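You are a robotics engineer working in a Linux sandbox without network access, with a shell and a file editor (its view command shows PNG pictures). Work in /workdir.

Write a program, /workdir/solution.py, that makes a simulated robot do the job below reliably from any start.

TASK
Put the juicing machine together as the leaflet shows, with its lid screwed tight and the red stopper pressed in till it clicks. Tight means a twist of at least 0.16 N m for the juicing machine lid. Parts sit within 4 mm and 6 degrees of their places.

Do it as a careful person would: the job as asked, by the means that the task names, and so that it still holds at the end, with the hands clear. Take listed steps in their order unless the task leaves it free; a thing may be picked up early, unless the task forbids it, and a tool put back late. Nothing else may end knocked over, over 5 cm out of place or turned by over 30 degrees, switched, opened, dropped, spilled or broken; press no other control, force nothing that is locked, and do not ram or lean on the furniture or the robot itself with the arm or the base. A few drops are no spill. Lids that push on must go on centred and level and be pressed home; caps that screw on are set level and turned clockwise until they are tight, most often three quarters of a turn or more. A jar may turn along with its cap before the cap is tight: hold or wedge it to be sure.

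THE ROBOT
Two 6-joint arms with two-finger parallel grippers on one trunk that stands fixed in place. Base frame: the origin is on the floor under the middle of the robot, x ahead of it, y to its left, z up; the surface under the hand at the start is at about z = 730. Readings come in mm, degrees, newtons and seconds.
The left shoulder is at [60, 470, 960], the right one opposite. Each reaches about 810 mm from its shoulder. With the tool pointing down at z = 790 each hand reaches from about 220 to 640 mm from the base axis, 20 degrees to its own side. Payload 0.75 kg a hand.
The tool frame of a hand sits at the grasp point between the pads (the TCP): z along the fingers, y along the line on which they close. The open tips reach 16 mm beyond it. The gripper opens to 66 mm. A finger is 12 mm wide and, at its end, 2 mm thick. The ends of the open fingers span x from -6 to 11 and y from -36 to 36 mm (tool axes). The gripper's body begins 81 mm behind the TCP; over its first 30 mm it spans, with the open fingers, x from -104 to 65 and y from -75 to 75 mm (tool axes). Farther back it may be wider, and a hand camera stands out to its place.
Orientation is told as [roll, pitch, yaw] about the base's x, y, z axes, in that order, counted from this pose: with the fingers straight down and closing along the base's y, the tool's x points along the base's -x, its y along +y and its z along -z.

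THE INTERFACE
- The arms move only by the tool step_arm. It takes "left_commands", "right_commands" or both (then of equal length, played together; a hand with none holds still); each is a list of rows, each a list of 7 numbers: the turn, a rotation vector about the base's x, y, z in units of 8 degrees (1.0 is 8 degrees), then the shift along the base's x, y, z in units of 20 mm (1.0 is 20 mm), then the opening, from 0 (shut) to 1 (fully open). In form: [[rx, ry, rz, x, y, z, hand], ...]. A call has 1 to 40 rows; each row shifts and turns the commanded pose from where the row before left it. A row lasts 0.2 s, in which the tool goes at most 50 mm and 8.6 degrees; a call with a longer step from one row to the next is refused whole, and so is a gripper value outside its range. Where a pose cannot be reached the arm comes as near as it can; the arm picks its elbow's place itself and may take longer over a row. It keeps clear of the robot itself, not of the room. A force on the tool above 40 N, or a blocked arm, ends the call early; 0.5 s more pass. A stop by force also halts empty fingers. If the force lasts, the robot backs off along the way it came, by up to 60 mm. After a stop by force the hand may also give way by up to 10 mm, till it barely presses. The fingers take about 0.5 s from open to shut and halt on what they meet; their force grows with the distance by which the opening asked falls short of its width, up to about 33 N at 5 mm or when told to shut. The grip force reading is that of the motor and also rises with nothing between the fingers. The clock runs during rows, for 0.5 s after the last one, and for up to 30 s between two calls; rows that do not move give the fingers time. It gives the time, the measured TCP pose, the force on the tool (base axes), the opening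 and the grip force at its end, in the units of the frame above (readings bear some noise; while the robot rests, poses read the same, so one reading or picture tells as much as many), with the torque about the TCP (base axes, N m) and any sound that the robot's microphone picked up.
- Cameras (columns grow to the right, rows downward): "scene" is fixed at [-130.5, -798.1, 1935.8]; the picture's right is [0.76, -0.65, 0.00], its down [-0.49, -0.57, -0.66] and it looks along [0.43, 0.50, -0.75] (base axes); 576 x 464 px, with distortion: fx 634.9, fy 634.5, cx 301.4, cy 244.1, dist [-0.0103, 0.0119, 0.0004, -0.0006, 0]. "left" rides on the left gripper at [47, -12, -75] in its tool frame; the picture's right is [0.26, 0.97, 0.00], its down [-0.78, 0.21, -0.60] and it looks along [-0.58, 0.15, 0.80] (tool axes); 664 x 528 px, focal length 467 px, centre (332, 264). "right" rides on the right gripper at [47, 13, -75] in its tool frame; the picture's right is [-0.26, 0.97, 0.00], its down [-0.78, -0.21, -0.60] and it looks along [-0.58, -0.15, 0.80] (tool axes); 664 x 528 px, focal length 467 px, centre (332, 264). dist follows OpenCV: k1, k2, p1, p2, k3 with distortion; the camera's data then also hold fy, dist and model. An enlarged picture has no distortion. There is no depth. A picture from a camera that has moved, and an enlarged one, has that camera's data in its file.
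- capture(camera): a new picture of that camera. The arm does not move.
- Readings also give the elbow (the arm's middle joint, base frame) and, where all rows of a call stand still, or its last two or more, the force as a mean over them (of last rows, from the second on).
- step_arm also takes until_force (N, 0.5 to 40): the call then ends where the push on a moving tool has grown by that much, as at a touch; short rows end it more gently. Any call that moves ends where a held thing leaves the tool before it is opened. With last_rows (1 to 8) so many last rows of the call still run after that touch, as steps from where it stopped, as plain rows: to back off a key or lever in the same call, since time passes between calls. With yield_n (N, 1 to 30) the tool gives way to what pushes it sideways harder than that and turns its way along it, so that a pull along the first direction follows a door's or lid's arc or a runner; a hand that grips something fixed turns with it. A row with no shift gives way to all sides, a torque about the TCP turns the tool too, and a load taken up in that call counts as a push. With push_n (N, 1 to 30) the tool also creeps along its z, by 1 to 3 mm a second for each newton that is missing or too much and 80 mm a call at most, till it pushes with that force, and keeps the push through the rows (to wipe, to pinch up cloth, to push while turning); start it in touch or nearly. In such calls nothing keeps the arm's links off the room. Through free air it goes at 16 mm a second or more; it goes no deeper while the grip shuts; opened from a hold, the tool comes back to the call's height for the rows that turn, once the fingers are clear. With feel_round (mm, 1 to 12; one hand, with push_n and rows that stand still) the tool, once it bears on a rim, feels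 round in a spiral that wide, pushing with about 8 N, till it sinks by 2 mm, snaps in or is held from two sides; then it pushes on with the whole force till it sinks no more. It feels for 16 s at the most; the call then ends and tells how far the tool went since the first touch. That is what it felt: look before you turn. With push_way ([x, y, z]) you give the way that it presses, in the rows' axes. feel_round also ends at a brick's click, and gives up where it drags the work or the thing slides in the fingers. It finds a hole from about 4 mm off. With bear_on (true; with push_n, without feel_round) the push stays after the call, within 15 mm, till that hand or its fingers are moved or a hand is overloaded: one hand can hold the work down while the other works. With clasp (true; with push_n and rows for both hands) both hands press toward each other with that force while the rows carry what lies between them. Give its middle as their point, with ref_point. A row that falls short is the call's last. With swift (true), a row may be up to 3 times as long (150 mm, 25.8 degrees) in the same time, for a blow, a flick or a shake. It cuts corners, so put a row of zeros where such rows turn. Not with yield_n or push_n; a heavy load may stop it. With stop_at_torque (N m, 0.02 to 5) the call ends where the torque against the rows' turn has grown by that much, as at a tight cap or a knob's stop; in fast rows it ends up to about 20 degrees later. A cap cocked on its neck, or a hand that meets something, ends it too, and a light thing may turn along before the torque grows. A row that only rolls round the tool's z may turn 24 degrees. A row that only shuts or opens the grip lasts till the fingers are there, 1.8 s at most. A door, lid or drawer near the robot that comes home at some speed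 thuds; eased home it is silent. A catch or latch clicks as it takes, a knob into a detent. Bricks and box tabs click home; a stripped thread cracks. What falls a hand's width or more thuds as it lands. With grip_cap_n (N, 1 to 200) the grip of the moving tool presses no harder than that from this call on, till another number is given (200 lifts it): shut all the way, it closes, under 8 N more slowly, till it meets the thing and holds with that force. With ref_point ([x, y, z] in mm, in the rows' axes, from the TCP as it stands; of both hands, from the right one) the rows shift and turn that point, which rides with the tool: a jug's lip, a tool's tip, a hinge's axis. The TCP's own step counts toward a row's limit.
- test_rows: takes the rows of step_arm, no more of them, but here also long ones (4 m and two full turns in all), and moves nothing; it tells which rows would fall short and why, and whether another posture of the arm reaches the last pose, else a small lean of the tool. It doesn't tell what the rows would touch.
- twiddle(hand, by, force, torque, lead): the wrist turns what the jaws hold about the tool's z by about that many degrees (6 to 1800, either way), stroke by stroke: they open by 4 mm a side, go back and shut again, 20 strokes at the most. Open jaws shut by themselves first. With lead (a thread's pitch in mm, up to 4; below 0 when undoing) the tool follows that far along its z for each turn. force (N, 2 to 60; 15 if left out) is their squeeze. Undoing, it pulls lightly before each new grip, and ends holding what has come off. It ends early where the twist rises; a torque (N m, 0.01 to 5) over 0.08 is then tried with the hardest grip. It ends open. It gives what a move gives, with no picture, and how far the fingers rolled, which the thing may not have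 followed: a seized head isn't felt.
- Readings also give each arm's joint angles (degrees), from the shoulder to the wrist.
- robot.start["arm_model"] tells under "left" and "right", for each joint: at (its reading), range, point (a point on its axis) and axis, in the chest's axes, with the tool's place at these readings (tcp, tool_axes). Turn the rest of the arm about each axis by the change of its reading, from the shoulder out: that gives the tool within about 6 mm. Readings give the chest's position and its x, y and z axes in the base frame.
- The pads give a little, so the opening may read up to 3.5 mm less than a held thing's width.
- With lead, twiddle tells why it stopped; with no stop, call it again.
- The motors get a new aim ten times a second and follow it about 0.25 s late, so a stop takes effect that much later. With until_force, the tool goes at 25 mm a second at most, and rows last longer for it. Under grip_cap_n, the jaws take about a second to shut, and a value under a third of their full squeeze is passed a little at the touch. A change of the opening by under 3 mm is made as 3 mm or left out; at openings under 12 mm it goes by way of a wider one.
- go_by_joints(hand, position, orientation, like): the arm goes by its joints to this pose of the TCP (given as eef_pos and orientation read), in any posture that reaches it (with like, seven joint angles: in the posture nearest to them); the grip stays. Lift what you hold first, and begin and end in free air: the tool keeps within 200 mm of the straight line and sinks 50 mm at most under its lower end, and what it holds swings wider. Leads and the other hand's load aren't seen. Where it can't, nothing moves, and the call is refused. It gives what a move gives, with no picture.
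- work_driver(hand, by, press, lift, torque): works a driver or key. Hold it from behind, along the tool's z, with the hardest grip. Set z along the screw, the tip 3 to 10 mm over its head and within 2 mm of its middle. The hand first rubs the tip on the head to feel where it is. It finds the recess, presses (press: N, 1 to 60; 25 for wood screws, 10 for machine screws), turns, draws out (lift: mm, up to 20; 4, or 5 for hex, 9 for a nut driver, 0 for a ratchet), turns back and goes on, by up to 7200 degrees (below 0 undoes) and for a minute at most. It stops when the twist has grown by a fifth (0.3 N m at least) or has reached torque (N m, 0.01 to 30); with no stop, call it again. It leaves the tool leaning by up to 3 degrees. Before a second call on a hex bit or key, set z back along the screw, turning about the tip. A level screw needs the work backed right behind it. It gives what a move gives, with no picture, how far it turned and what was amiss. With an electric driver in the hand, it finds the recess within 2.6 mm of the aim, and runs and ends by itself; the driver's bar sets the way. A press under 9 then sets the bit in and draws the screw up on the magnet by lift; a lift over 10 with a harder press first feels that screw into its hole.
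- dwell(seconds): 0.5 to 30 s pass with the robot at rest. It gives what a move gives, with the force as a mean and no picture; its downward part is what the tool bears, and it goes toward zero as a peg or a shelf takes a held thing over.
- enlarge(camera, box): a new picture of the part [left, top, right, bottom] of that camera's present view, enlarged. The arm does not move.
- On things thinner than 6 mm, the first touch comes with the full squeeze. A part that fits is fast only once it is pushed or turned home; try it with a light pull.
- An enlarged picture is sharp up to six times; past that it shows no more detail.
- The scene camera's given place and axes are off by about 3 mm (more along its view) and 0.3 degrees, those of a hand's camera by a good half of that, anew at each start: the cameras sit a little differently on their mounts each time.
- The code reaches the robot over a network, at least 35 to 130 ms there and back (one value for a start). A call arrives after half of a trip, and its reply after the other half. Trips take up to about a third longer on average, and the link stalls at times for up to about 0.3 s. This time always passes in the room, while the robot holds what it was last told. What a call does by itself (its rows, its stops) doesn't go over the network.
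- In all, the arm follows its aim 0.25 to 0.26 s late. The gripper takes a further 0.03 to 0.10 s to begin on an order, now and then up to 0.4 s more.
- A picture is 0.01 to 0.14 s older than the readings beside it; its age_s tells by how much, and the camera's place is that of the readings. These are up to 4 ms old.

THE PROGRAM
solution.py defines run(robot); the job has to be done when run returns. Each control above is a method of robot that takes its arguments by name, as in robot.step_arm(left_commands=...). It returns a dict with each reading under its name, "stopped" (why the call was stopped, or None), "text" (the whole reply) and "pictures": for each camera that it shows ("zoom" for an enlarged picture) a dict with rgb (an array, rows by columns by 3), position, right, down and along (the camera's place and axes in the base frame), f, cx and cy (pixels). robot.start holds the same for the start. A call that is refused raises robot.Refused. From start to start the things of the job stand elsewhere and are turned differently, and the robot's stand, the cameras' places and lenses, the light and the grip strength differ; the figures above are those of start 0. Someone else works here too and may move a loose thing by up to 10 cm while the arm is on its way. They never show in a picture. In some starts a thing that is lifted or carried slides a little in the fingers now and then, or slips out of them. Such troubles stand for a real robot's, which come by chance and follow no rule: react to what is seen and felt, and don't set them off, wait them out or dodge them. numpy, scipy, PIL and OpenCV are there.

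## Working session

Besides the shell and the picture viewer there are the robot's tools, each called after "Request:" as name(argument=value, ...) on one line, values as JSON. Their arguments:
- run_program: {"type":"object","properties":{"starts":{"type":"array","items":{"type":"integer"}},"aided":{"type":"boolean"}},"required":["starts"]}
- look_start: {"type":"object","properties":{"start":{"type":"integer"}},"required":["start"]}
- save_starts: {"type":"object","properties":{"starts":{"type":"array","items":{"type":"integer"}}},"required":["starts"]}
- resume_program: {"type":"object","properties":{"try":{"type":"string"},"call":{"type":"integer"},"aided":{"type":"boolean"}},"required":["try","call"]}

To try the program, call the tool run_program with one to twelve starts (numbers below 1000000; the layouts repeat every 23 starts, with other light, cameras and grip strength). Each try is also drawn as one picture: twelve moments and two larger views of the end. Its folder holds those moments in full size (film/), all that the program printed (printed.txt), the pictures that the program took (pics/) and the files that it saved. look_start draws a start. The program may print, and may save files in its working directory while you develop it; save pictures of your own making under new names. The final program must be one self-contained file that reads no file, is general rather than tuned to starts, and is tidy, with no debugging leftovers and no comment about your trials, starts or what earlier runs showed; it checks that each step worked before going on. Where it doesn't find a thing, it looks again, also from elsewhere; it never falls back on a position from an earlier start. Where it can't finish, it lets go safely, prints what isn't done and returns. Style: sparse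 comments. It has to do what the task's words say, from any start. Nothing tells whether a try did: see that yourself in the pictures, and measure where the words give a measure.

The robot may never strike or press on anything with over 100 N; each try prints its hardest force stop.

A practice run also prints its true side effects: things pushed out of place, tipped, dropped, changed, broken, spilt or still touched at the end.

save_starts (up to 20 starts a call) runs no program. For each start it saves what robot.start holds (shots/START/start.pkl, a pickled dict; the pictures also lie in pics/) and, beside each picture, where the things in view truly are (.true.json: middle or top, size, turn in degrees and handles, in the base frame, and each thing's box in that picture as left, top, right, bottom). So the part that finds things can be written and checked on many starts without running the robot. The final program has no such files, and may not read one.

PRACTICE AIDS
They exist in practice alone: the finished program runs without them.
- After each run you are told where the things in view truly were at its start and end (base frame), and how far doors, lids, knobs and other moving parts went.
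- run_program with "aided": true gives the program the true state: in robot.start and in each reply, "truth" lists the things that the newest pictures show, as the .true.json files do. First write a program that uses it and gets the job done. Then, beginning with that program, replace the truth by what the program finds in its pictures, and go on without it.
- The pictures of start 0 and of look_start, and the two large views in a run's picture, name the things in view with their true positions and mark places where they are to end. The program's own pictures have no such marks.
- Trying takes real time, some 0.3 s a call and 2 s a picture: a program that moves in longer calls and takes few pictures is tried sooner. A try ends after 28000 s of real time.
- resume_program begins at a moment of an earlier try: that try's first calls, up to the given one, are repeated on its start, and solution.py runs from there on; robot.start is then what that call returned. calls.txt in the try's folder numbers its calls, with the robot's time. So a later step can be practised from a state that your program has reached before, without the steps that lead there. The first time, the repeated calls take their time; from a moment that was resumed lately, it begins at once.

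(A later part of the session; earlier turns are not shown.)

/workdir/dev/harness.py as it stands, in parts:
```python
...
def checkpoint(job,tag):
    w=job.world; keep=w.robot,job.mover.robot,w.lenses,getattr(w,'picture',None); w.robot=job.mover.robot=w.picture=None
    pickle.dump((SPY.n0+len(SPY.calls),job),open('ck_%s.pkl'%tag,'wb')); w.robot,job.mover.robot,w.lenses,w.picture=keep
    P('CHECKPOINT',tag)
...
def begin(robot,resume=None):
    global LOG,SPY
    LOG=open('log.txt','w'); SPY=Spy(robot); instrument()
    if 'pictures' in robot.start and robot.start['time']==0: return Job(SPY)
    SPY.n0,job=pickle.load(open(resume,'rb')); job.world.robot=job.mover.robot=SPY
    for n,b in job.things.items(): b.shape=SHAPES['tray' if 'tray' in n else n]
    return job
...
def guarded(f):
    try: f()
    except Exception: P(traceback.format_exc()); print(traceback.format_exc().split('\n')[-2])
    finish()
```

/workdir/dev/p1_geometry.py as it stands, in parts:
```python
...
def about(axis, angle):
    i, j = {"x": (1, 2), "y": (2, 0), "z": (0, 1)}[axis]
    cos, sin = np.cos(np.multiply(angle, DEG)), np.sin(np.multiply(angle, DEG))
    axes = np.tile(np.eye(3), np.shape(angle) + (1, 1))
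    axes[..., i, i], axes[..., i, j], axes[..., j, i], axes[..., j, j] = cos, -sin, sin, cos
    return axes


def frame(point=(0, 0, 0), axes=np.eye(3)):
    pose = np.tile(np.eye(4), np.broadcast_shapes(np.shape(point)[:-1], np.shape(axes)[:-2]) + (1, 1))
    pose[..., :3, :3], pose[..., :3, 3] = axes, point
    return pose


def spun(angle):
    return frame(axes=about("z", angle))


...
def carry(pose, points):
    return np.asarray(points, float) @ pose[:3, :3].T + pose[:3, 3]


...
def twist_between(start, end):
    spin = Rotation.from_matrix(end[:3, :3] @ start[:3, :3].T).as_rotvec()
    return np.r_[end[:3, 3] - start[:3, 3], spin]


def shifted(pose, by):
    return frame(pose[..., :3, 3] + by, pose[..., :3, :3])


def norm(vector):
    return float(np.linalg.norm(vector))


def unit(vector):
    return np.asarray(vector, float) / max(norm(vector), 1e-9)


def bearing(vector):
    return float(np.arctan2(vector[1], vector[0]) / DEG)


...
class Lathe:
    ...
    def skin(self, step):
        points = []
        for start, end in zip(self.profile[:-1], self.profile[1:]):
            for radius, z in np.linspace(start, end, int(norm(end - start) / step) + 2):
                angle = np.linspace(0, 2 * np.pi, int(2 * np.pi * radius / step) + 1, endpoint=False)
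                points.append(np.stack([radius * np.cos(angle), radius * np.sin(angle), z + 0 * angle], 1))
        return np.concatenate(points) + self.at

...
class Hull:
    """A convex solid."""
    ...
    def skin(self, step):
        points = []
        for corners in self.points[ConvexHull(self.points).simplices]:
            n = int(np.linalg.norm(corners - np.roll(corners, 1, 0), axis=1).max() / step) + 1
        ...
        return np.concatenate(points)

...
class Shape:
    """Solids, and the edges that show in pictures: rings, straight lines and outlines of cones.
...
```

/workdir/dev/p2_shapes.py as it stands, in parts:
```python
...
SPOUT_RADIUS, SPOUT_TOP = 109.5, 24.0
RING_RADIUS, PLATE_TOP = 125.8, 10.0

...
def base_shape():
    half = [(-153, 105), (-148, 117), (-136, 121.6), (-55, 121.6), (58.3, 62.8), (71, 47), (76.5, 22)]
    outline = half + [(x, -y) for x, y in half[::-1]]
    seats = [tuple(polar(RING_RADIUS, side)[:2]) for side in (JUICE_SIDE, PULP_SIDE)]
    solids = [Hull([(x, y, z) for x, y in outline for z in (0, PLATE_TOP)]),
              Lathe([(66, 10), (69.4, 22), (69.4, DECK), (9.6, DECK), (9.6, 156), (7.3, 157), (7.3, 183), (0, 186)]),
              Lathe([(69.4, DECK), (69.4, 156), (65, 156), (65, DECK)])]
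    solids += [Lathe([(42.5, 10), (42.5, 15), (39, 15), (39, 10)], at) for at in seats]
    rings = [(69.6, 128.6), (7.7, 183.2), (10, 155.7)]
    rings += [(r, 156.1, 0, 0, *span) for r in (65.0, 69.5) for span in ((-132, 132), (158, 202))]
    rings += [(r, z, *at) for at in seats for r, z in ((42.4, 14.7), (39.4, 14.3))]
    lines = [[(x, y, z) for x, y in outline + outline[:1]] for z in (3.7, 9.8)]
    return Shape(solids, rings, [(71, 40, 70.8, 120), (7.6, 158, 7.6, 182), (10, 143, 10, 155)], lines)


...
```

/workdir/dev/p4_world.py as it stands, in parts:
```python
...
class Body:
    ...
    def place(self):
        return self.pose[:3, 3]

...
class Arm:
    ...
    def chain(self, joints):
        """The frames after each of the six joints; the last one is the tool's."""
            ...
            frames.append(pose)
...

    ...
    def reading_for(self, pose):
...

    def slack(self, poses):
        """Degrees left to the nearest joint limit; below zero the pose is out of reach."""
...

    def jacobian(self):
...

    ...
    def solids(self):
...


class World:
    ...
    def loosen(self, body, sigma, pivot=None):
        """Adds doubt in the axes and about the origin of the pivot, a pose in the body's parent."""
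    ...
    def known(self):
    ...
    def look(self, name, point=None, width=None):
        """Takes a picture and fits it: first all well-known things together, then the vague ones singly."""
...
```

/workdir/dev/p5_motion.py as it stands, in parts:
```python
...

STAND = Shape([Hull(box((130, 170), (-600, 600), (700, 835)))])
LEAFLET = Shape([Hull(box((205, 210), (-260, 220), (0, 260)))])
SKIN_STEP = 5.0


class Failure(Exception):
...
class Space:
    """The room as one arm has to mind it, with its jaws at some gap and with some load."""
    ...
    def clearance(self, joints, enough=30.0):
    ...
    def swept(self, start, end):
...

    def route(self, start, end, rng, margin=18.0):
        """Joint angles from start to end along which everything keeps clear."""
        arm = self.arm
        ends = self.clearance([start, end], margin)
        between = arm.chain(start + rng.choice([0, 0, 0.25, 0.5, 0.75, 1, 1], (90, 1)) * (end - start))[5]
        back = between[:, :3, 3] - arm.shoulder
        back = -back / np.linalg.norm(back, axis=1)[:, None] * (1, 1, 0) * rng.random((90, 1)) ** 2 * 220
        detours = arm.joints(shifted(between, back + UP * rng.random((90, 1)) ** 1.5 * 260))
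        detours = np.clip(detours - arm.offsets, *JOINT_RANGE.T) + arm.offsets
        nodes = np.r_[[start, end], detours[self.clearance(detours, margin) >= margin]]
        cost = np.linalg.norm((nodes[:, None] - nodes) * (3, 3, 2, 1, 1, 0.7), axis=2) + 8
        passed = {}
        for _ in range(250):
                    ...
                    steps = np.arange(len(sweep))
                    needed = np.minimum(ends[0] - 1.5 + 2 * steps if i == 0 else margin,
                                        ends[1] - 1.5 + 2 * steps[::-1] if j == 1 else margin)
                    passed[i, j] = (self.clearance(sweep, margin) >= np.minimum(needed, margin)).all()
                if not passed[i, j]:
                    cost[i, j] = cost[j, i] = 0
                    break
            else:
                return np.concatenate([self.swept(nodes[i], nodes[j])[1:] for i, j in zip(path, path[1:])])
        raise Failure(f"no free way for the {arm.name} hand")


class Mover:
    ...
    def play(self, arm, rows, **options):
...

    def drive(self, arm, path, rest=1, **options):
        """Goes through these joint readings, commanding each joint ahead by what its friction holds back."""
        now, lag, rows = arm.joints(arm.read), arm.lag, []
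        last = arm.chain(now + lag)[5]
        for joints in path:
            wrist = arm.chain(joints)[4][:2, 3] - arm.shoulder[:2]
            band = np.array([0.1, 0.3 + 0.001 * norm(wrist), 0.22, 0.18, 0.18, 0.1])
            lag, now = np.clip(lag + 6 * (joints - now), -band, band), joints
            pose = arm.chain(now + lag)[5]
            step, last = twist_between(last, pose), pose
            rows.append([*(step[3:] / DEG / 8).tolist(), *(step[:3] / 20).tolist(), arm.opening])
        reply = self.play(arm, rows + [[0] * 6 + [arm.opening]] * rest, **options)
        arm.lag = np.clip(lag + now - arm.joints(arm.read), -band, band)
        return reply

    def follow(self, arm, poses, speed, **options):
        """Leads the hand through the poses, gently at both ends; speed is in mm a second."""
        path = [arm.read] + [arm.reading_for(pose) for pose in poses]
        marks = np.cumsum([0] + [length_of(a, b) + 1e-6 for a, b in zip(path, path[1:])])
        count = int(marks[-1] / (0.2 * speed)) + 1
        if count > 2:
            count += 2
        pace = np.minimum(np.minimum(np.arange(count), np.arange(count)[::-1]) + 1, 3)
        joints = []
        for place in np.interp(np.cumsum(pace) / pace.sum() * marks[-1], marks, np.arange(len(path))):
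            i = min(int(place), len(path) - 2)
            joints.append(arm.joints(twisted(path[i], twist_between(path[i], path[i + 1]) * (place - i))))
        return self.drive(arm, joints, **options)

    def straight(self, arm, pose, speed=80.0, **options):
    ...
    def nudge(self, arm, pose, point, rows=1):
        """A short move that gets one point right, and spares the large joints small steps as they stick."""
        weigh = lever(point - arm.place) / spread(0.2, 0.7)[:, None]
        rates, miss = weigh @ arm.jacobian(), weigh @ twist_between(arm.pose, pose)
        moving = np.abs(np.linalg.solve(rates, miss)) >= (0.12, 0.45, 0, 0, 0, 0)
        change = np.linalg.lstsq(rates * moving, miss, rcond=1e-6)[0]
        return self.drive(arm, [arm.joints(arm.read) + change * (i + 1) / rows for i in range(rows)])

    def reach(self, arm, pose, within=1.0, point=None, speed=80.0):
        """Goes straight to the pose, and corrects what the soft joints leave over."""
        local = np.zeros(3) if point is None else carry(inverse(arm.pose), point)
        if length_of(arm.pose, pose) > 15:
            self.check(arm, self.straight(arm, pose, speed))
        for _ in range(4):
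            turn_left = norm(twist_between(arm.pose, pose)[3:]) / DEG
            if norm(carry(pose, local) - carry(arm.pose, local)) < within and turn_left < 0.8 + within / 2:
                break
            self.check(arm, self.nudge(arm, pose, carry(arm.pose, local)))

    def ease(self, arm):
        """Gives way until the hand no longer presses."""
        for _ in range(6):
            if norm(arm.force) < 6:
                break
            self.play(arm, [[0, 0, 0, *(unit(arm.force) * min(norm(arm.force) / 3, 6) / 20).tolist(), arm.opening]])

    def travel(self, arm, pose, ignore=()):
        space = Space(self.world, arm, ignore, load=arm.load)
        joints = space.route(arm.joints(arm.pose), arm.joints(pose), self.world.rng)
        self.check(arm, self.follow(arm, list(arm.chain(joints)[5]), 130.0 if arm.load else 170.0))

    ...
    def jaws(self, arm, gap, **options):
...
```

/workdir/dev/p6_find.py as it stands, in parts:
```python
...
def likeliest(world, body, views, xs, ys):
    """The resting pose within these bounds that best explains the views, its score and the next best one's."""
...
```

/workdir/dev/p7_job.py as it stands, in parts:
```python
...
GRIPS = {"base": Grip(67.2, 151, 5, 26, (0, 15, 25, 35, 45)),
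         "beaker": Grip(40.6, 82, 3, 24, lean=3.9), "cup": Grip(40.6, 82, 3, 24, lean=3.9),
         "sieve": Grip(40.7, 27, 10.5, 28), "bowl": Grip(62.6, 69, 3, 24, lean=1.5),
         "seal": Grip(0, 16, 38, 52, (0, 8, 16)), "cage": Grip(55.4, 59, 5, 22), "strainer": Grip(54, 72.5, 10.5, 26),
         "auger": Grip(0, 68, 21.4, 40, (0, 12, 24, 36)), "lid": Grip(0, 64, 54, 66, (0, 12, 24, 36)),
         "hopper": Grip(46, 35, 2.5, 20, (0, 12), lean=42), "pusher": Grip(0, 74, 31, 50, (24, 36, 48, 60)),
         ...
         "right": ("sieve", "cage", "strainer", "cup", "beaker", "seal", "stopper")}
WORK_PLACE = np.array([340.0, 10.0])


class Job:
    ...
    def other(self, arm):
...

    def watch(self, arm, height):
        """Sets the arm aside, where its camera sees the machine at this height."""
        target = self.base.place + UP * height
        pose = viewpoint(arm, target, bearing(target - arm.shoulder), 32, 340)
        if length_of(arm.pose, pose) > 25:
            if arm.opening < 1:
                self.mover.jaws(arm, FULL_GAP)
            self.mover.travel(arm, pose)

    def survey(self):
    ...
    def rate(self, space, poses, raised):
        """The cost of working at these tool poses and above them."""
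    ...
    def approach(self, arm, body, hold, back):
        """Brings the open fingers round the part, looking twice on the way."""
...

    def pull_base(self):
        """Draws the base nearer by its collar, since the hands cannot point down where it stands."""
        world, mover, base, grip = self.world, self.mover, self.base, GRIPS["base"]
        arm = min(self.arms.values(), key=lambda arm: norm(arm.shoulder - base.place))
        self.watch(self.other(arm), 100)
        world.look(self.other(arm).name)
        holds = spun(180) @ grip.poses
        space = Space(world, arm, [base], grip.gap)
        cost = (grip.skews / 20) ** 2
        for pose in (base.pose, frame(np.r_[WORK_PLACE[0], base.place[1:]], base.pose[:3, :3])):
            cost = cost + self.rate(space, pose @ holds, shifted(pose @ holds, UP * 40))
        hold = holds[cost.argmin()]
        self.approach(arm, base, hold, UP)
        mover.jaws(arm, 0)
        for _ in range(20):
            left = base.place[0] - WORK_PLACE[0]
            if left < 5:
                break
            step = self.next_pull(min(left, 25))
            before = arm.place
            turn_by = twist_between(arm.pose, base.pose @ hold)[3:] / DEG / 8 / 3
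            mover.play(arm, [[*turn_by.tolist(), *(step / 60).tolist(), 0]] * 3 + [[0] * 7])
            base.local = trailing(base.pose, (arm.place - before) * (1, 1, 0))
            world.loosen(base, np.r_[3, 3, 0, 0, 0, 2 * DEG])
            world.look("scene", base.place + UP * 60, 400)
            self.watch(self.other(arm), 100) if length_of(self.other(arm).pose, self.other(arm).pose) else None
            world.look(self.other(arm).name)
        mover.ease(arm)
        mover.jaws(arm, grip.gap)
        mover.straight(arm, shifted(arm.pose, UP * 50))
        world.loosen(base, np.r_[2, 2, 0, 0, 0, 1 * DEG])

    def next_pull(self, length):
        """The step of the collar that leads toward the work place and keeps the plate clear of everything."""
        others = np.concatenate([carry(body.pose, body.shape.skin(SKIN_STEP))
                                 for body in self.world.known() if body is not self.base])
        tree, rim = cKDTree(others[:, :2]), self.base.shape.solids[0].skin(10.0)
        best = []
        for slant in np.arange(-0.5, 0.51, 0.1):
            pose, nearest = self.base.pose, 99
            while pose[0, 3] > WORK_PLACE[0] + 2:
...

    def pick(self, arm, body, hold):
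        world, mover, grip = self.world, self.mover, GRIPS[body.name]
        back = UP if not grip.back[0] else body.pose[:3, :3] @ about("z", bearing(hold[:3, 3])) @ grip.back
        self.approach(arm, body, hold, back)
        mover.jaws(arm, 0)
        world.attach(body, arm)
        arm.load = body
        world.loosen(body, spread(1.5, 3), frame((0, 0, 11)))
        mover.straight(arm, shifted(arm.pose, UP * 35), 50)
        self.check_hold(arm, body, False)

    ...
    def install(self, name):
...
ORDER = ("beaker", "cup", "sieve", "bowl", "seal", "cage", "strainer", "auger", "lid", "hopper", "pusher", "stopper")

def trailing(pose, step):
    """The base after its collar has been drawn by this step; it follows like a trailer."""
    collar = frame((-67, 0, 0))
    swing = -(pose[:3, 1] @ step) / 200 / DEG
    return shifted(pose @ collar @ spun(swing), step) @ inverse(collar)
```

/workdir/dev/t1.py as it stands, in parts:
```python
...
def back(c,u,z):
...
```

Request:
run_program(starts=[3,8], aided=true)

```text
start 3: the program ran to its end; ended at 403 s after 254 calls; force stops 0; side effects: none; picture: runs/016_start3/film.png
truly, at the start (base frame, mm): juicing machine base middle [529.0, -62.0, 823.0], turned -88.0 degrees; pulp cup middle [470.0, -465.0, 782.0], turned -90.0 degrees; juice beaker middle [470.0, -265.0, 782.0], turned -90.0 degrees; froth sieve middle [385.0, -365.0, 750.0], turned -90.0 degrees; juicing bowl middle [562.0, 375.0, 777.0], turned -86.0 degrees; shaft seal middle [252.0, -454.0, 740.0], turned -86.0 degrees; wiper cage middle [595.0, -290.0, 766.0], turned -90.0 degrees; strainer basket middle [618.0, -467.0, 772.0], turned 33.0 degrees; juicing auger middle [477.0, 213.0, 775.0], turned -86.0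 degrees; feed hopper middle [602.0, 222.0, 757.0], turned -86.0 degrees; food pusher middle [373.0, 225.0, 780.0], turned -86.0 degrees; juicing machine lid middle [396.0, 370.0, 775.0], turned -86.0 degrees; spout stopper middle [269.0, -251.0, 741.0], turned -76.0 degrees; juicing machine fittings tray middle [495.0, -365.0, 734.0], turned -90.0 degrees; juicing machine parts tray middle [493.0, 304.0, 734.0], turned -86.0 degrees
truly, at the end (base frame, mm): juicing machine base middle [529.0, -62.0, 823.0], turned -88.0 degrees; pulp cup middle [470.0, -465.0, 782.0], turned -90.0 degrees; juice beaker middle [470.0, -265.0, 782.0], turned -90.0 degrees; froth sieve middle [385.0, -365.0, 750.0], turned -90.0 degrees; juicing bowl middle [562.0, 375.0, 777.0], turned -86.0 degrees; shaft seal middle [252.0, -454.0, 740.0], turned -86.0 degrees; wiper cage middle [595.0, -290.0, 766.0], turned -90.0 degrees; strainer basket middle [618.0, -467.0, 772.0], turned 33.0 degrees; juicing auger middle [477.0, 213.0, 775.0], turned -86.0 degrees; feed hopper middle [602.0, 222.0, 757.0], turned -86.0 degrees; food pusher middle [373.0, 225.0, 780.0], turned -86.0 degrees; juicing machine lid middle [396.0, 370.0, 775.0], turned -86.0 degrees; spout stopper middle [269.0, -251.0, 741.0], turned -76.0 degrees; juicing machine parts tray middle [493.0, 304.0, 734.0], turned -86.0 degrees; juicing machine fittings tray middle [495.0, -365.0, 734.0], turned -90.0 degrees

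start 8: the program ran to its end; ended at 409 s after 254 calls; force stops 0; side effects: none; picture: runs/016_start8/film.png
truly, at the start (base frame, mm): juicing machine base middle [486.0, -56.0, 823.0], turned -87.0 degrees; pulp cup middle [492.0, -472.0, 782.0], turned -87.0 degrees; juice beaker middle [480.0, -272.0, 782.0], turned -87.0 degrees; froth sieve middle [401.0, -377.0, 750.0], turned -87.0 degrees; juicing bowl middle [569.0, 331.0, 777.0], turned -90.0 degrees; shaft seal middle [379.0, -268.0, 744.0], turned -87.0 degrees; wiper cage middle [606.0, -290.0, 766.0], turned -87.0 degrees; strainer basket middle [615.0, -439.0, 772.0], turned -87.0 degrees; juicing auger middle [473.0, 175.0, 775.0], turned -90.0 degrees; feed hopper middle [598.0, 175.0, 757.0], turned -90.0 degrees; food pusher middle [349.0, 202.0, 780.0], turned -119.0 degrees; juicing machine lid middle [403.0, 338.0, 775.0], turned -90.0 degrees; spout stopper middle [267.0, -266.0, 741.0], turned 88.0 degrees; juicing machine parts tray middle [495.0, 265.0, 734.0], turned -90.0 degrees; juicing machine fittings tray middle [511.0, -371.0, 734.0], turned -87.0 degrees
truly, at the end (base frame, mm): juicing machine base middle [486.0, -56.0, 823.0], turned -87.0 degrees; pulp cup middle [492.0, -472.0, 782.0], turned -87.0 degrees; juice beaker middle [480.0, -272.0, 782.0], turned -87.0 degrees; froth sieve middle [401.0, -377.0, 750.0], turned -87.0 degrees; juicing bowl middle [569.0, 331.0, 777.0], turned -90.0 degrees; shaft seal middle [379.0, -268.0, 744.0], turned -87.0 degrees; wiper cage middle [606.0, -290.0, 766.0], turned -87.0 degrees; strainer basket middle [615.0, -439.0, 772.0], turned -87.0 degrees; juicing auger middle [473.0, 175.0, 775.0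], turned -90.0 degrees; feed hopper middle [598.0, 175.0, 757.0], turned -90.0 degrees; food pusher middle [349.0, 202.0, 780.0], turned -119.0 degrees; juicing machine lid middle [403.0, 338.0, 775.0], turned -90.0 degrees; spout stopper middle [267.0, -266.0, 741.0], turned 88.0 degrees; juicing machine parts tray middle [495.0, 265.0, 734.0], turned -90.0 degrees; juicing machine fittings tray middle [511.0, -371.0, 734.0], turned -87.0 degrees
```

```bash
cd /workdir; cat runs/016_start*/log.txt
```

```text
one xy rms [1.95 0.76 0.91 0.82] z [2.1  0.88 1.29 1.01] creep 0.11
slow xy rms [2.68 1.07 1.41 1.15] z [2.22 1.06 1.73 1.88] creep 0.24
wide xy rms [2.59 1.14 0.97 0.81] z [2.39 1.01 0.96 0.71] creep 0.13
wrist xy rms [2.34 0.87 1.13 0.86] z [3.07 2.55 2.75 2.58] creep 0.13
dither xy rms [2.49 1.71 1.07 1.04] z [2.32 6.56 2.06 2.02] creep 0.11
fast xy rms [2.5  2.15 1.2  1.06] z [3.58 5.83 2.18 2.03] creep 0.24
one xy rms [3.34 0.84 1.36 0.95] z [3.14 2.21 1.46 0.82] creep 0.31
slow xy rms [2.56 0.65 0.8  1.03] z [1.86 1.19 1.31 0.7 ] creep 0.13
wide xy rms [2.64 1.44 0.97 0.84] z [2.47 1.04 1.49 1.16] creep 0.19
wrist xy rms [2.71 1.25 1.04 0.82] z [2.24 1.72 1.99 2.42] creep 0.22
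dither xy rms [2.82 2.48 1.72 1.45] z [3.12 5.6  2.36 3.06] creep 0.26
fast xy rms [2.55 2.16 1.61 1.47] z [2.91 7.74 1.6  2.94] creep 0.15
```

```bash
cd /workdir/dev
python3 - <<'E'
s=open('p5_motion.py').read()
s=s.replace("STAND = Shape([Hull(box((130, 170), (-600, 600), (700, 835)))])","STAND = Shape([Hull(box((130, 178), (-600, 600), (700, 835)))])")
s=s.replace("SKIN_STEP = 5.0\n","SKIN_STEP = 5.0\nSTIFFNESS = np.array([1170, 2400, 3700, 1100, 3000, 170])  # N mm for each degree that a joint lags\n")
i=s.index("    def route("); j=s.index("        between = arm.chain(")
s=s[:i]+'''    def way_out(self, joints, margin):
        """Joint angles that lead straight out of a tight spot, as far as that helps."""
        arm, pose = self.arm, self.arm.chain(joints)[5]
        best = self.clearance(joints, margin)[0], joints[None]
        for way in (UP, -pose[:3, 2], unit(UP + 0.4 * unit((arm.shoulder - pose[:3, 3]) * (1, 1, 0)))):
            if best[0] >= margin:
                break
            poses = shifted(pose, np.arange(0, 170, 12)[:, None] * way)
            path = arm.joints(poses)
            clear = self.clearance(path, margin)
            usable = np.cumprod((clear > clear[0] - 2) & (arm.slack(poses) > min(arm.slack(pose) - 1, 1)))
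            last = (clear * usable).argmax()
            if clear[last] > best[0] + 1:
                best = clear[last], path[:last + 1]
        return best[1]

    def route(self, start, end, rng, margin=18.0):
        """Joint angles from start to end along which everything keeps clear."""
        arm = self.arm
        leaving, entering = self.way_out(start, margin), self.way_out(end, margin)
        start, end = leaving[-1], entering[-1]
        ends = self.clearance([start, end], margin)
'''+s[j:]
s=s.replace("""                return np.concatenate([self.swept(nodes[i], nodes[j])[1:] for i, j in zip(path, path[1:])])""",
"""                legs = [self.swept(nodes[i], nodes[j])[1:] for i, j in zip(path, path[1:])]
                return np.concatenate([leaving[1:], *legs, entering[-2::-1]])""")
i=s.index("    def drive("); j=s.index("    def follow(")
s=s[:i]+'''    def command(self, arm, aims, rest=1, **options):
        """Sends the joints' aims, one a row, and notes how far the joints end up behind the last one."""
        poses = arm.chain(np.r_[[arm.joints(arm.read) + arm.lag], aims])[5]
        steps = [twist_between(*pair) for pair in zip(poses, poses[1:])] + [np.zeros(6)] * rest
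        reply = self.play(arm, [[*(step[3:] / DEG / 8).tolist(), *(step[:3] / 20).tolist(), arm.opening]
                                for step in steps], **options)
        arm.lag = np.zeros(6) if reply["stopped"] else aims[-1] - arm.joints(arm.read)
        return reply

    def drive(self, arm, path, **options):
        """Goes through these joint readings, aiming each joint ahead by what its friction holds back."""
        now, lag, aims = arm.joints(arm.read), arm.lag, []
        for joints in path:
            wrist = arm.chain(joints)[4][:2, 3] - arm.shoulder[:2]
            band = np.array([0.1, 0.3 + 0.001 * norm(wrist), 0.25, 0.18, 0.2, 0.1])
            lag, now = np.clip(lag + 6 * (joints - now), -band, band), joints
            aims.append(now + lag)
        reply = self.command(arm, aims, **options)
        arm.lag = np.clip(arm.lag, -band, band)
        return reply

    def strain(self, arm, pose, force, rows=4):
        """Aims beyond the pose by as much as it takes to exert this force there."""
        now = arm.joints(arm.read)
        lag = arm.joints(arm.reading_for(pose)) - now + force @ arm.jacobian()[:3] / DEG / STIFFNESS
        lag[0] = np.clip(lag[0], -6.5, 6.5)
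        rows = max(rows, int(np.abs(lag - arm.lag).max() / 1.5) + 1)
        return self.command(arm, now + np.linspace(arm.lag, lag, rows + 1)[1:])

'''+s[j:]
s=s.replace("        moving = np.abs(np.linalg.solve(rates, miss)) >= (0.12, 0.45, 0, 0, 0, 0)","        moving = np.abs(np.linalg.solve(rates, miss)) >= (0.15, 0.7, 0, 0, 0, 0)")
s=s.replace("""            if norm(carry(pose, local) - carry(arm.pose, local)) < within and turn_left < 0.8 + within / 2:""","""            if norm((carry(pose, local) - carry(arm.pose, local)) * (1, 1, 0.5)) < within and turn_left < 1 + within / 2:""")
i=s.index("    def ease("); j=s.index("    def travel(")
s=s[:i]+s[j:]
open('p5_motion.py','w').write(s)

s=open('p7_job.py').read()
i=s.index("    def pull_base("); j=s.index("    def pick(")
s=s[:i]+'''    def pull_base(self):
        """Draws the base nearer by its collar, since the hands cannot point down where it stands."""
        world, mover, base, grip = self.world, self.mover, self.base, GRIPS["base"]
        arm = min(self.arms.values(), key=lambda arm: norm(arm.shoulder - base.place))
        self.watch(self.other(arm), 100, (-60, 0, 0))
        world.look(self.other(arm).name)
        holds = spun(180) @ grip.poses
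        space = Space(world, arm, [base], grip.gap)
        cost = (grip.skews / 20) ** 2
        for pose in (base.pose, frame((375, *base.place[1:]), base.pose[:3, :3])):
            cost = cost + self.rate(space, pose @ holds, shifted(pose @ holds, UP * 40))
        hold = holds[cost.argmin()]
        self.approach(arm, base, hold, UP)
        mover.jaws(arm, 0)
        height, drag, stalls = arm.place[2], 10.0, 0
        for _ in range(30):
            step = self.next_pull()
            if norm(step) < 6:
                break
            # The waist is weak, so a base that sticks is rocked along the arm's own line.
            step = step + (stalls > 0) * (-1) ** stalls * 14 * unit((arm.shoulder - arm.place) * (1, -1, 0) * (1, -1, 0))
            steer = np.clip(-bearing(base.pose[:3, 0]), -4, 4)
            before = arm.place
            aim = frame(np.r_[(before + step)[:2], height], about("z", steer) @ (base.pose @ hold)[:3, :3])
            mover.strain(arm, aim, drag * unit(step) + 8 * UP)
            moved = (arm.place - before) * (1, 1, 0)
            stalls = stalls + 1 if moved @ step < 0.25 * norm(step) ** 2 else 0
            drag = np.clip(norm(arm.force[:2]), 8, 25)
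            base.local = shifted(base.pose, moved)
            world.loosen(base, np.r_[3, 3, 0, 0, 0, 2 * DEG])
            world.look("scene", base.place + UP * 60, 400)
            world.look(self.other(arm).name)
        mover.strain(arm, arm.pose, np.zeros(3))
        mover.jaws(arm, grip.gap)
        mover.straight(arm, shifted(arm.pose, UP * 50))
        world.loosen(base, np.r_[2, 2, 0, 0, 0, 1 * DEG])

    def next_pull(self):
        """The next step toward where both arms can best work on the base, with its plate clear of everything."""
        others = np.concatenate([carry(body.pose, body.shape.skin(SKIN_STEP))
                                 for body in self.world.known() if body is not self.base])
        tree, rim = cKDTree(others[:, :2]), carry(self.base.pose, self.base.shape.solids[0].skin(10.0))
        options = []
        for slant in np.arange(-0.6, 0.61, 0.1):
            steps = np.arange(0, 300, 5)[:, None] * unit((-1, slant, 0))
            clear = tree.query((rim + steps[:, None])[..., :2], distance_upper_bound=25)[0].min(1)
            clear = np.minimum.accumulate(np.r_[25, clear[1:] + max(20 - clear[0], 0) * 0.8 ** np.arange(1, 60)])
            places = self.base.place + steps
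            left, right = (np.linalg.norm((places - arm.shoulder)[:, :2], axis=1) for arm in self.arms.values())
            excess = [(20 - clear) / 4, (np.minimum(left, right) - 525) / 6, (right - 580) / 12, (left - 620) / 12,
                      (378 - places[:, 0]) / 8]
            cost = (np.maximum(excess, 0) ** 2).sum(0) + (steps[:, 1] / 60) ** 2
            options.append((cost.min(), steps[cost.argmin()]))
        step = min(options, key=lambda option: option[0])[1]
        return step * min(22 / max(norm(step), 1), 1)

'''+s[j:]
s=s.replace('''    def watch(self, arm, height):
        """Sets the arm aside, where its camera sees the machine at this height."""
        target = self.base.place + UP * height
''','''    def watch(self, arm, height, aside=(0, 0, 0)):
        """Sets the arm aside, where its camera sees the machine at this height."""
        target = self.base.place + UP * height + aside
''')
s=s.replace(" * (1, -1, 0) * (1, -1, 0))"," * (1, 1, 0))")
s=s[:s.index("\n\ndef trailing")]
s=s.replace("WORK_PLACE = np.array([340.0, 10.0])\n","")
s=s.replace('''            pose, score, _ = likeliest(self.world, body, [view], middle[0] + (-130, 130), middle[1] + (-130, 130)) \\
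                if False else likeliest(self.world, body, [view], (middle[0] - 130, middle[0] + 130), (middle[1] - 130, middle[1] + 130))''','''            pose, score, _ = likeliest(self.world, body, [view], *(middle[:2, None] + (-130, 130)))''')
open('p7_job.py','w').write(s)
s=open('p2_shapes.py').read()
s=s.replace("RING_RADIUS, PLATE_TOP = 125.8, 10.0","RING_RADIUS, PLATE_TOP = 125.3, 11.0")
s=s.replace("for z in (0, PLATE_TOP)]),","for z in (0, 10)]),")
open('p2_shapes.py','w').write(s)
E
cat > ../solution.py <<'E'
import sys; sys.path.insert(0,'/workdir/dev')
from harness import *
def run(robot):
    job=begin(robot)
    def go():
        job.survey(); checkpoint(job,'pull')
        job.pull_base()
        for n in ORDER[:4]:
            checkpoint(job,n); job.install(n)
        checkpoint(job,ORDER[4])
    guarded(go)
E
cat > L.sh <<'E'
#!/bin/bash
# L.sh run_start [from pattern] [lines] : log without looks
sed -n "/${2:-SURVEY}/,\$p" /workdir/runs/$1/log.txt | grep -v -E "${4:- look |CHECKPOINT|jaws|WATCH|APPROACH|INSPECT|PICK|harness.py|r=f\(s|\^\^}" | sed 's/  */ /g;s/array//g;s/\[ /[/g' | cut -c1-190 | head -${3:-80}
E
chmod +x L.sh; python3 -c "import harness"
```

```text
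(no output)
```

Request:
run_program(starts=[0,5], aided=true)

```text
start 0: the program ran to its end; ended at 281 s after 241 calls; force stops 0; side effects: none; picture: runs/017_start0/film.png
truly, at the start (base frame, mm): juicing machine base middle [484.0, -5.0, 823.0], turned -84.0 degrees; pulp cup middle [399.0, -449.0, 782.0], turned 63.0 degrees; juice beaker middle [476.0, -228.0, 782.0], turned -90.0 degrees; froth sieve middle [392.0, -329.0, 750.0], turned -90.0 degrees; juicing bowl middle [564.0, 390.0, 777.0], turned -87.0 degrees; shaft seal middle [484.0, -332.0, 744.0], turned -49.0 degrees; wiper cage middle [601.0, -253.0, 766.0], turned -90.0 degrees; strainer basket middle [602.0, -403.0, 772.0], turned -90.0 degrees; juicing auger middle [477.0, 229.0, 775.0], turned -87.0 degrees; feed hopper middle [602.0, 236.0, 757.0], turned -87.0 degrees; food pusher middle [359.0, 240.0, 780.0], turned 98.0 degrees; juicing machine lid middle [398.0, 388.0, 775.0], turned -87.0 degrees; spout stopper middle [255.0, -331.0, 741.0], turned -58.0 degrees; juicing machine fittings tray middle [502.0, -328.0, 734.0], turned -90.0 degrees
truly, at the end (base frame, mm): juicing machine base middle [322.0, -35.0, 823.0], turned -92.0 degrees; pulp cup middle [261.0, 40.0, 791.0], turned -99.0 degrees; juice beaker middle [255.0, -106.0, 788.0], turned 8.0 degrees; froth sieve middle [255.0, -106.0, 825.0], turned 45.0 degrees; juicing bowl middle [343.0, -35.0, 912.0], turned -92.0 degrees; shaft seal middle [484.0, -332.0, 744.0], turned -49.0 degrees; wiper cage middle [601.0, -253.0, 766.0], turned -90.0 degrees; strainer basket middle [602.0, -403.0, 772.0], turned -90.0 degrees; juicing auger middle [477.0, 229.0, 775.0], turned -87.0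 degrees; feed hopper middle [602.0, 236.0, 757.0], turned -87.0 degrees; food pusher middle [359.0, 240.0, 780.0], turned 98.0 degrees; juicing machine lid middle [398.0, 388.0, 775.0], turned -87.0 degrees; spout stopper middle [255.0, -331.0, 741.0], turned -58.0 degrees; juicing machine parts tray middle [494.0, 320.0, 734.0], turned -87.0 degrees

start 5: the program ran to its end; ended at 159 s after 123 calls; force stops 0; side effects: slow cup is still touched; picture: runs/017_start5/film.png
truly, at the start (base frame, mm): juicing machine base middle [503.0, 58.0, 823.0], turned -90.0 degrees; pulp cup middle [520.0, -365.0, 782.0], turned -90.0 degrees; juice beaker middle [520.0, -165.0, 782.0], turned -90.0 degrees; froth sieve middle [401.0, -317.0, 750.0], turned -71.0 degrees; juicing bowl middle [618.0, 463.0, 777.0], turned -96.0 degrees; shaft seal middle [544.0, -287.0, 744.0], turned -76.0 degrees; wiper cage middle [645.0, -190.0, 766.0], turned -90.0 degrees; strainer basket middle [645.0, -340.0, 772.0], turned -90.0 degrees; juicing auger middle [506.0, 318.0, 775.0], turned -96.0 degrees; feed hopper middle [631.0, 305.0, 757.0], turned -96.0 degrees; food pusher middle [406.0, 349.0, 780.0], turned -96.0 degrees; juicing machine lid middle [454.0, 488.0, 775.0], turned -96.0 degrees; spout stopper middle [302.0, -183.0, 741.0], turned 169.0 degrees; juicing machine fittings tray middle [545.0, -265.0, 734.0], turned -90.0 degrees; juicing machine parts tray middle [538.0, 405.0, 734.0], turned -96.0 degrees
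truly, at the end (base frame, mm): juicing machine base middle [329.0, 39.0, 823.0], turned -93.0 degrees; pulp cup middle [516.0, -364.0, 813.0], turned -94.0 degrees; juice beaker middle [261.0, -30.0, 789.0], turned -111.0 degrees; froth sieve middle [401.0, -317.0, 750.0], turned -71.0 degrees; juicing bowl middle [618.0, 463.0, 777.0], turned -96.0 degrees; shaft seal middle [544.0, -287.0, 744.0], turned -76.0 degrees; wiper cage middle [645.0, -190.0, 766.0], turned -90.0 degrees; strainer basket middle [645.0, -340.0, 772.0], turned -90.0 degrees; juicing auger middle [506.0, 318.0, 775.0], turned -96.0 degrees; feed hopper middle [631.0, 305.0, 757.0], turned -96.0 degrees; food pusher middle [406.0, 349.0, 780.0], turned -96.0 degrees; juicing machine lid middle [454.0, 488.0, 775.0], turned -96.0 degrees; spout stopper middle [302.0, -183.0, 741.0], turned 169.0 degrees; juicing machine fittings tray middle [545.0, -265.0, 734.0], turned -90.0 degrees
devlib.Failure: no free way for the right hand
```

```bash
cd /workdir; dev/L.sh 017_start5; dev/L.sh 017_start0 | grep -v reach
```

```text
 0 #0 SURVEY
 29 #19 PULL_BASE
 48 #27 reach left [0.8 -1.5 0.9] [-0.5 -0.4 0.2]
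 53 #33 reach left [0.5 -0.3 1.2] [-0.2 0.3 0.1]
 54 #34 pull [-21.89 -2.19 0. ] base [542.2 58.9 729.3] 0.5 true [540. 58.] 0.0 [([-1.7, 2.6, 0.1]), ([-1.1, -0.3, 0.7])]
 57 #37 pull [-21.89 -2.19 0. ] base [528.4 58.4 729.1] -0.7 true [526. 58.] 0.0 [([14.8, -0.7, -8. ]), ([0.5, -0.8, 0.9])]
 60 #40 pull [-21.89 -2.19 0. ] base [507. 54.8 728.9] -1.0 true [502. 53.] 0.0 [([13.2, -1.5, -8.1]), ([-0.3, -0.2, 1. ])]
 63 #43 pull [-21.89 -2.19 0. ] base [487.5 49.9 728.9] -2.1 true [485. 50.] -1.0 [([13.5, -1.2, -9. ]), ([0.3, -0.2, 0.5])]
 66 #46 pull [-21.89 -2.19 0. ] base [465.8 47.5 728.8] -1.9 true [462. 46.] -1.0 [([12.5, 0.2, -8.1]), ([-0.2, -0.6, 0.5])]
 70 #49 pull [-22. -0. 0.] base [445.2 43. 728.7] -2.6 true [443. 43.] -2.0 [([13.1, -0.4, -7.6]), ([0.3, -0.6, -0.3])]
 73 #52 pull [-22. -0. 0.] base [423.1 42.4 728.8] -2.6 true [419. 41.] -2.0 [([12.7, -1.6, -9.1]), ([-0.2, 0.9, 0.7])]
 76 #55 pull [-22. -0. 0.] base [400.3 40.5 728.8] -2.6 true [397. 40.] -2.0 [([11.5, -1.1, -8.6]), ([-0.2, -0.3, 0.5])]
 79 #58 pull [-9.95 1. 0. ] base [380.4 39.3 728.8] -2.8 true [378. 38.] -3.0 [([12.1, -2.1, -7.5]), ([-0.3, -0.7, 0.6])]
 81 #61 pull [-0. -0. 0.] base [369.3 37.8 728.9] -3.2 true [367. 37.] -3.0 [([11.6, -5.3, -8. ]), ([0.5, -0.5, 0.5])]
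 87 #64 INSTALL beaker
 97 #68 choose beaker cost 0.0 z at pick [0.04 -0.06 -1. ] put [0.01 -0.07 -1. ] [255. 12. 833.]
 102 #72 reach right [-0. -0.8 -0.4] [-0.4 0.2 -0.1]
 108 #78 reach right [-0.5 -0.4 -0.4] [0.1 0.1 0.2]
 111 #82 held beaker in base [160.7 -193.5] z 38.9 off 290.5 z 27.9 tilt 0.6 F [1.3 1. -4. ] | true in base [163. -194.8] z [37. 132.] tilt 0 yaw 0
 111 #82 LOWER right beaker
 118 #86 held beaker in base [-97.2 -70.6] z 55.2 off 6.8 z 44.2 tilt 1.5 F [0.7 1.1 1.3] | true in base [-95.9 -71.2] z [54. 151.] tilt 1 yaw -19
 125 #91 reach right [2.1 0.8 -0.9] [0.3 -0.3 -0.2]
 125 #94 held beaker in base [-104.3 -73.2] z 21.8 off 2.4 z 10.8 tilt 0.3 F [-1. -1.9 -0.6] | true in base [-103.7 -73.6] z [21. 117.] tilt 1 yaw -18
 130 #98 reach right [0.9 2.4 1.3] [0.4 0. -0. ]
 132 #102 held beaker in base [-102.1 -71.5] z 11.3 off 0.8 z 0.3 tilt 0.6 F [0.2 -0.8 10.4] | true in base [-100.8 -71.4] z [11. 107.] tilt 0 yaw -18
 132 #102 RELEASE right beaker
 139 #109 free beaker in base [-102.3 -71.8] z 10.7 off 0.4 z -0.3 tilt 0.2 F [3. 6.7 0.1] | true in base [-101.8 -72.5] z [11. 106.] tilt 0 yaw -18
 139 #109 INSTALL cup
 144 #111 choose cup cost 0.0 z at pick [-0.06 -0.04 -1. ] put [0.02 0.06 -1. ] [257. 76. 833.]
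 151 #115 reach right [-0.2 -0.7 2.1] [0.3 0.2 0.5]
 155 #119 reach right [0. 0.2 1.2] [0.1 -0.4 -0. ]
 158 #123 held cup in base [169.8 -391.5] z 35.6 off 537.7 z 24.6 tilt 1.4 F [0.8 1. -2.6] | true in base [170.3 -392.7] z [33. 132.] tilt 2 yaw -1
 158 #123 LOWER right cup
 158 #123 Traceback (most recent call last):
 try: f()
 File "solution.py", line 9, in go
 checkpoint(job,n); job.install(n)
 File "/workdir/dev/p7_job.py", line 282, in install
 self.lower(arm, body, planned)
 File "/workdir/dev/p7_job.py", line 245, in lower
 mover.travel(arm, self.goal(body, planned, entry + 28))
 File "/workdir/dev/p5_motion.py", line 189, in travel
 joints = space.route(arm.joints(arm.pose), arm.joints(pose), self.world.rng)
 File "/workdir/dev/p5_motion.py", line 103, in route
 raise Failure(f"no free way for the {arm.name} hand")
devlib.Failure: no free way for the right hand

 158 #123 cpu 35
 0 #0 SURVEY
 29 #19 PULL_BASE
 51 #33 pull [-21.57 -4.31 0. ] base [524.2 -4.5 729.9] 5.3 true [519. -2.] 6.0 [([0.2, -0.8, 0.6]), ([2.8, 1.6, 1.1])]
 54 #36 pull [-21.89 -2.19 0. ] base [503.6 -13.8 729.5] 1.9 true [496. -11.] 1.0 [([0.1, 1. , 0.6]), ([15.4, 4.1, -7.5])]
 58 #39 pull [-21.57 -4.31 0. ] base [476.3 -18.5 729.4] -3.3 true [470. -16.] -3.0 [([-0.4, 1. , 0. ]), ([13.4, 1. , -6.6])]
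 61 #42 pull [-21.57 -4.31 0. ] base [452.5 -20. 729.4] -3.5 true [447. -18.] -3.0 [([-0.2, 0.9, 0.6]), ([14.1, 2.1, -7.3])]
 64 #45 pull [-21.07 -6.32 0. ] base [429.1 -24.2 729.3] -4.1 true [421. -22.] -4.0 [([-0.7, 1.5, 0.3]), ([11.7, 2.5, -7.8])]
 67 #48 pull [-20.43 -8.17 0. ] base [405.3 -26.4 729.3] -3.0 true [399. -25.] -3.0 [([0.1, 0.7, 1. ]), ([12.8, 3.5, -9.3])]
 70 #51 pull [-12.86 -7.72 0. ] base [381. -32. 729.3] -2.8 true [376. -30.] -2.0 [([-0.4, 0.2, -0.2]), ([11.3, 1.5, -5.9])]
 72 #54 pull [-0. -0. 0.] base [365.7 -37.7 729.4] -2.1 true [360. -36.] -2.0 [([-0.1, 0.8, 0. ]), ([13. , 7.2, -10.6])]
 78 #57 INSTALL beaker
 84 #60 choose beaker cost 0.0 z at pick [-0.07 0. -1. ] put [0.01 -0.07 -1. ] [252. -65. 834.]
 103 #77 held beaker in base [125.8 -180. ] z 39.4 off 252.5 z 28.4 tilt 0.8 F [2. 0.6 -3.2] | true in base [124. -182.5] z [37. 134.] tilt 1 yaw -3
 103 #77 LOWER right beaker
 109 #81 held beaker in base [-100.1 -66.7] z 51.1 off 5.4 z 40.1 tilt 2.4 F [-1.1 0.2 0.5] | true in base [-97.1 -69.1] z [45. 145.] tilt 3 yaw 100
 115 #88 held beaker in base [-101.8 -72.6] z 22.2 off 1.4 z 11.2 tilt 0.4 F [-1.8 -2.8 -0.5] | true in base [-98.9 -75.2] z [17. 113.] tilt 1 yaw 100
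 122 #96 held beaker in base [-104. -71.] z 15.4 off 1.3 z 4.4 tilt 0.5 F [-2.1 -2.6 12. ] | true in base [-102. -73.3] z [11. 107.] tilt 1 yaw 99
 122 #96 RELEASE right beaker
 128 #103 free beaker in base [-103.3 -74. ] z 11.6 off 2.1 z 0.6 tilt 0.3 F [-0.2 -0.2 -1.6] | true in base [-101.9 -74.3] z [11. 106.] tilt 0 yaw 100
 128 #103 INSTALL cup
 132 #105 choose cup cost 0.0 z at pick [-0.07 0. -1. ] put [0.06 0.01 -1. ] [226. 29. 834.]
 150 #121 held cup in base [57.4 -412.5] z 38.9 off 508.9 z 27.9 tilt 1.6 F [1.3 0.3 -3.2] | true in base [55. -414.] z [38. 136.] tilt 2 yaw 160
 150 #121 LOWER right cup
 161 #126 held cup in base [-98.7 64.4] z 32.3 off 10.6 z 21.3 tilt 3.7 F [-0.4 -0.3 -0.1] | true in base [-97.9 66.9] z [30. 132.] tilt 3 yaw -7
 167 #134 held cup in base [-101.5 70.9] z 18.2 off 1.7 z 7.2 tilt 0.7 F [1.7 5.9 -2.4] | true in base [-100.2 74.9] z [21. 116.] tilt 0 yaw -7
 173 #142 held cup in base [-102. 72.] z 11.7 off 0.3 z 0.7 tilt 0.7 F [0.9 3.9 3. ] | true in base [-101.2 76.8] z [13. 112.] tilt 2 yaw -7
 173 #142 RELEASE right cup
 180 #149 free cup in base [-103.7 72.3] z 13.5 off 3.7 z 2.5 tilt 4.2 F [0.5 1.5 -1.9] | true in base [-101.1 72.8] z [10. 113.] tilt 4 yaw -7
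 180 #149 INSTALL sieve
 185 #151 choose sieve cost 0.6 z at pick [-0. 0. -1.] put [-0. 0. -1.] [234. -77. 848.]
 198 #164 held sieve in base [41.7 -293.2] z 34.9 off 262.9 z -43.9 tilt 2.3 F [-0.1 0.3 -3.7] | true in base [41.8 -294.4] z [33. 69.] tilt 3 yaw 9
 198 #164 LOWER right sieve
 205 #168 held sieve in base [-101.3 -75.4] z 119.4 off 1.4 z 39.8 tilt 3.1 F [0.8 0.9 1.1] | true in base [-99.9 -74.2] z [116. 153.] tilt 3 yaw 137
 211 #175 held sieve in base [-102.1 -73. ] z 98.1 off 1.7 z 18.5 tilt 0.3 F [-0.2 -2.5 -0.6] | true in base [-101. -72.3] z [98. 130.] tilt 0 yaw 137
 217 #183 held sieve in base [-103.2 -73.2] z 79.6 off 1.0 z -0.0 tilt 0.5 F [-2.1 -0.4 12.9] | true in base [-102. -72.3] z [80. 112.] tilt 0 yaw 137
 217 #183 RELEASE right sieve
 224 #190 free sieve in base [-103. -73.7] z 79.2 off 0.6 z -0.3 tilt 0.6 F [0.4 -1.1 -1.6] | true in base [-102. -73.3] z [80. 111.] tilt 0 yaw 137
 224 #190 INSTALL bowl
 234 #193 choose bowl cost 0.2 z at pick [0.21 -0.02 -0.98] put [0.21 -0.03 -0.98] [366. 24. 951.]
 248 #208 held bowl in base [178.2 439.4] z 31.7 off 482.4 z -109.3 tilt 1.8 F [0.5 0. -4.8] | true in base [183.3 438. ] z [30. 121.] tilt 2 yaw 0
 248 #208 LOWER left bowl
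 255 #212 held bowl in base [-3.9 3.4] z 210.8 off 20.3 z 69.8 tilt 8.1 F [0.6 -1.8 0.1] | true in base [-2.6 3.2] z [194. 308.] tilt 8 yaw -4
 259 #217 held bowl in base [-18.1 -0.2] z 191.1 off 0.4 z 50.1 tilt 0.2 F [0.3 -2.1 -0.7] | true in base [-17.4 -1.3] z [191. 277.] tilt 0 yaw 0
 266 #225 held bowl in base [-17.9 -0.1] z 162.8 off 0.2 z 21.8 tilt 0.5 F [-1.8 3.3 -4.1] | true in base [-16.5 -0.3] z [162. 250.] tilt 1 yaw 0
 274 #234 held bowl in base [-17.7 0.3] z 150.3 off 2.3 z 9.3 tilt 2.7 F [1.8 -0.7 5.3] | true in base [-16.5 -0.3] z [146. 240.] tilt 3 yaw 0
 274 #234 RELEASE left bowl
 281 #241 free bowl in base [-18.9 0.3] z 140.8 off 0.9 z -0.2 tilt 0.4 F [2. -3.2 0.8] | true in base [-16.5 0.7] z [140. 225.] tilt 0 yaw 0
 281 #241 cpu 42
```

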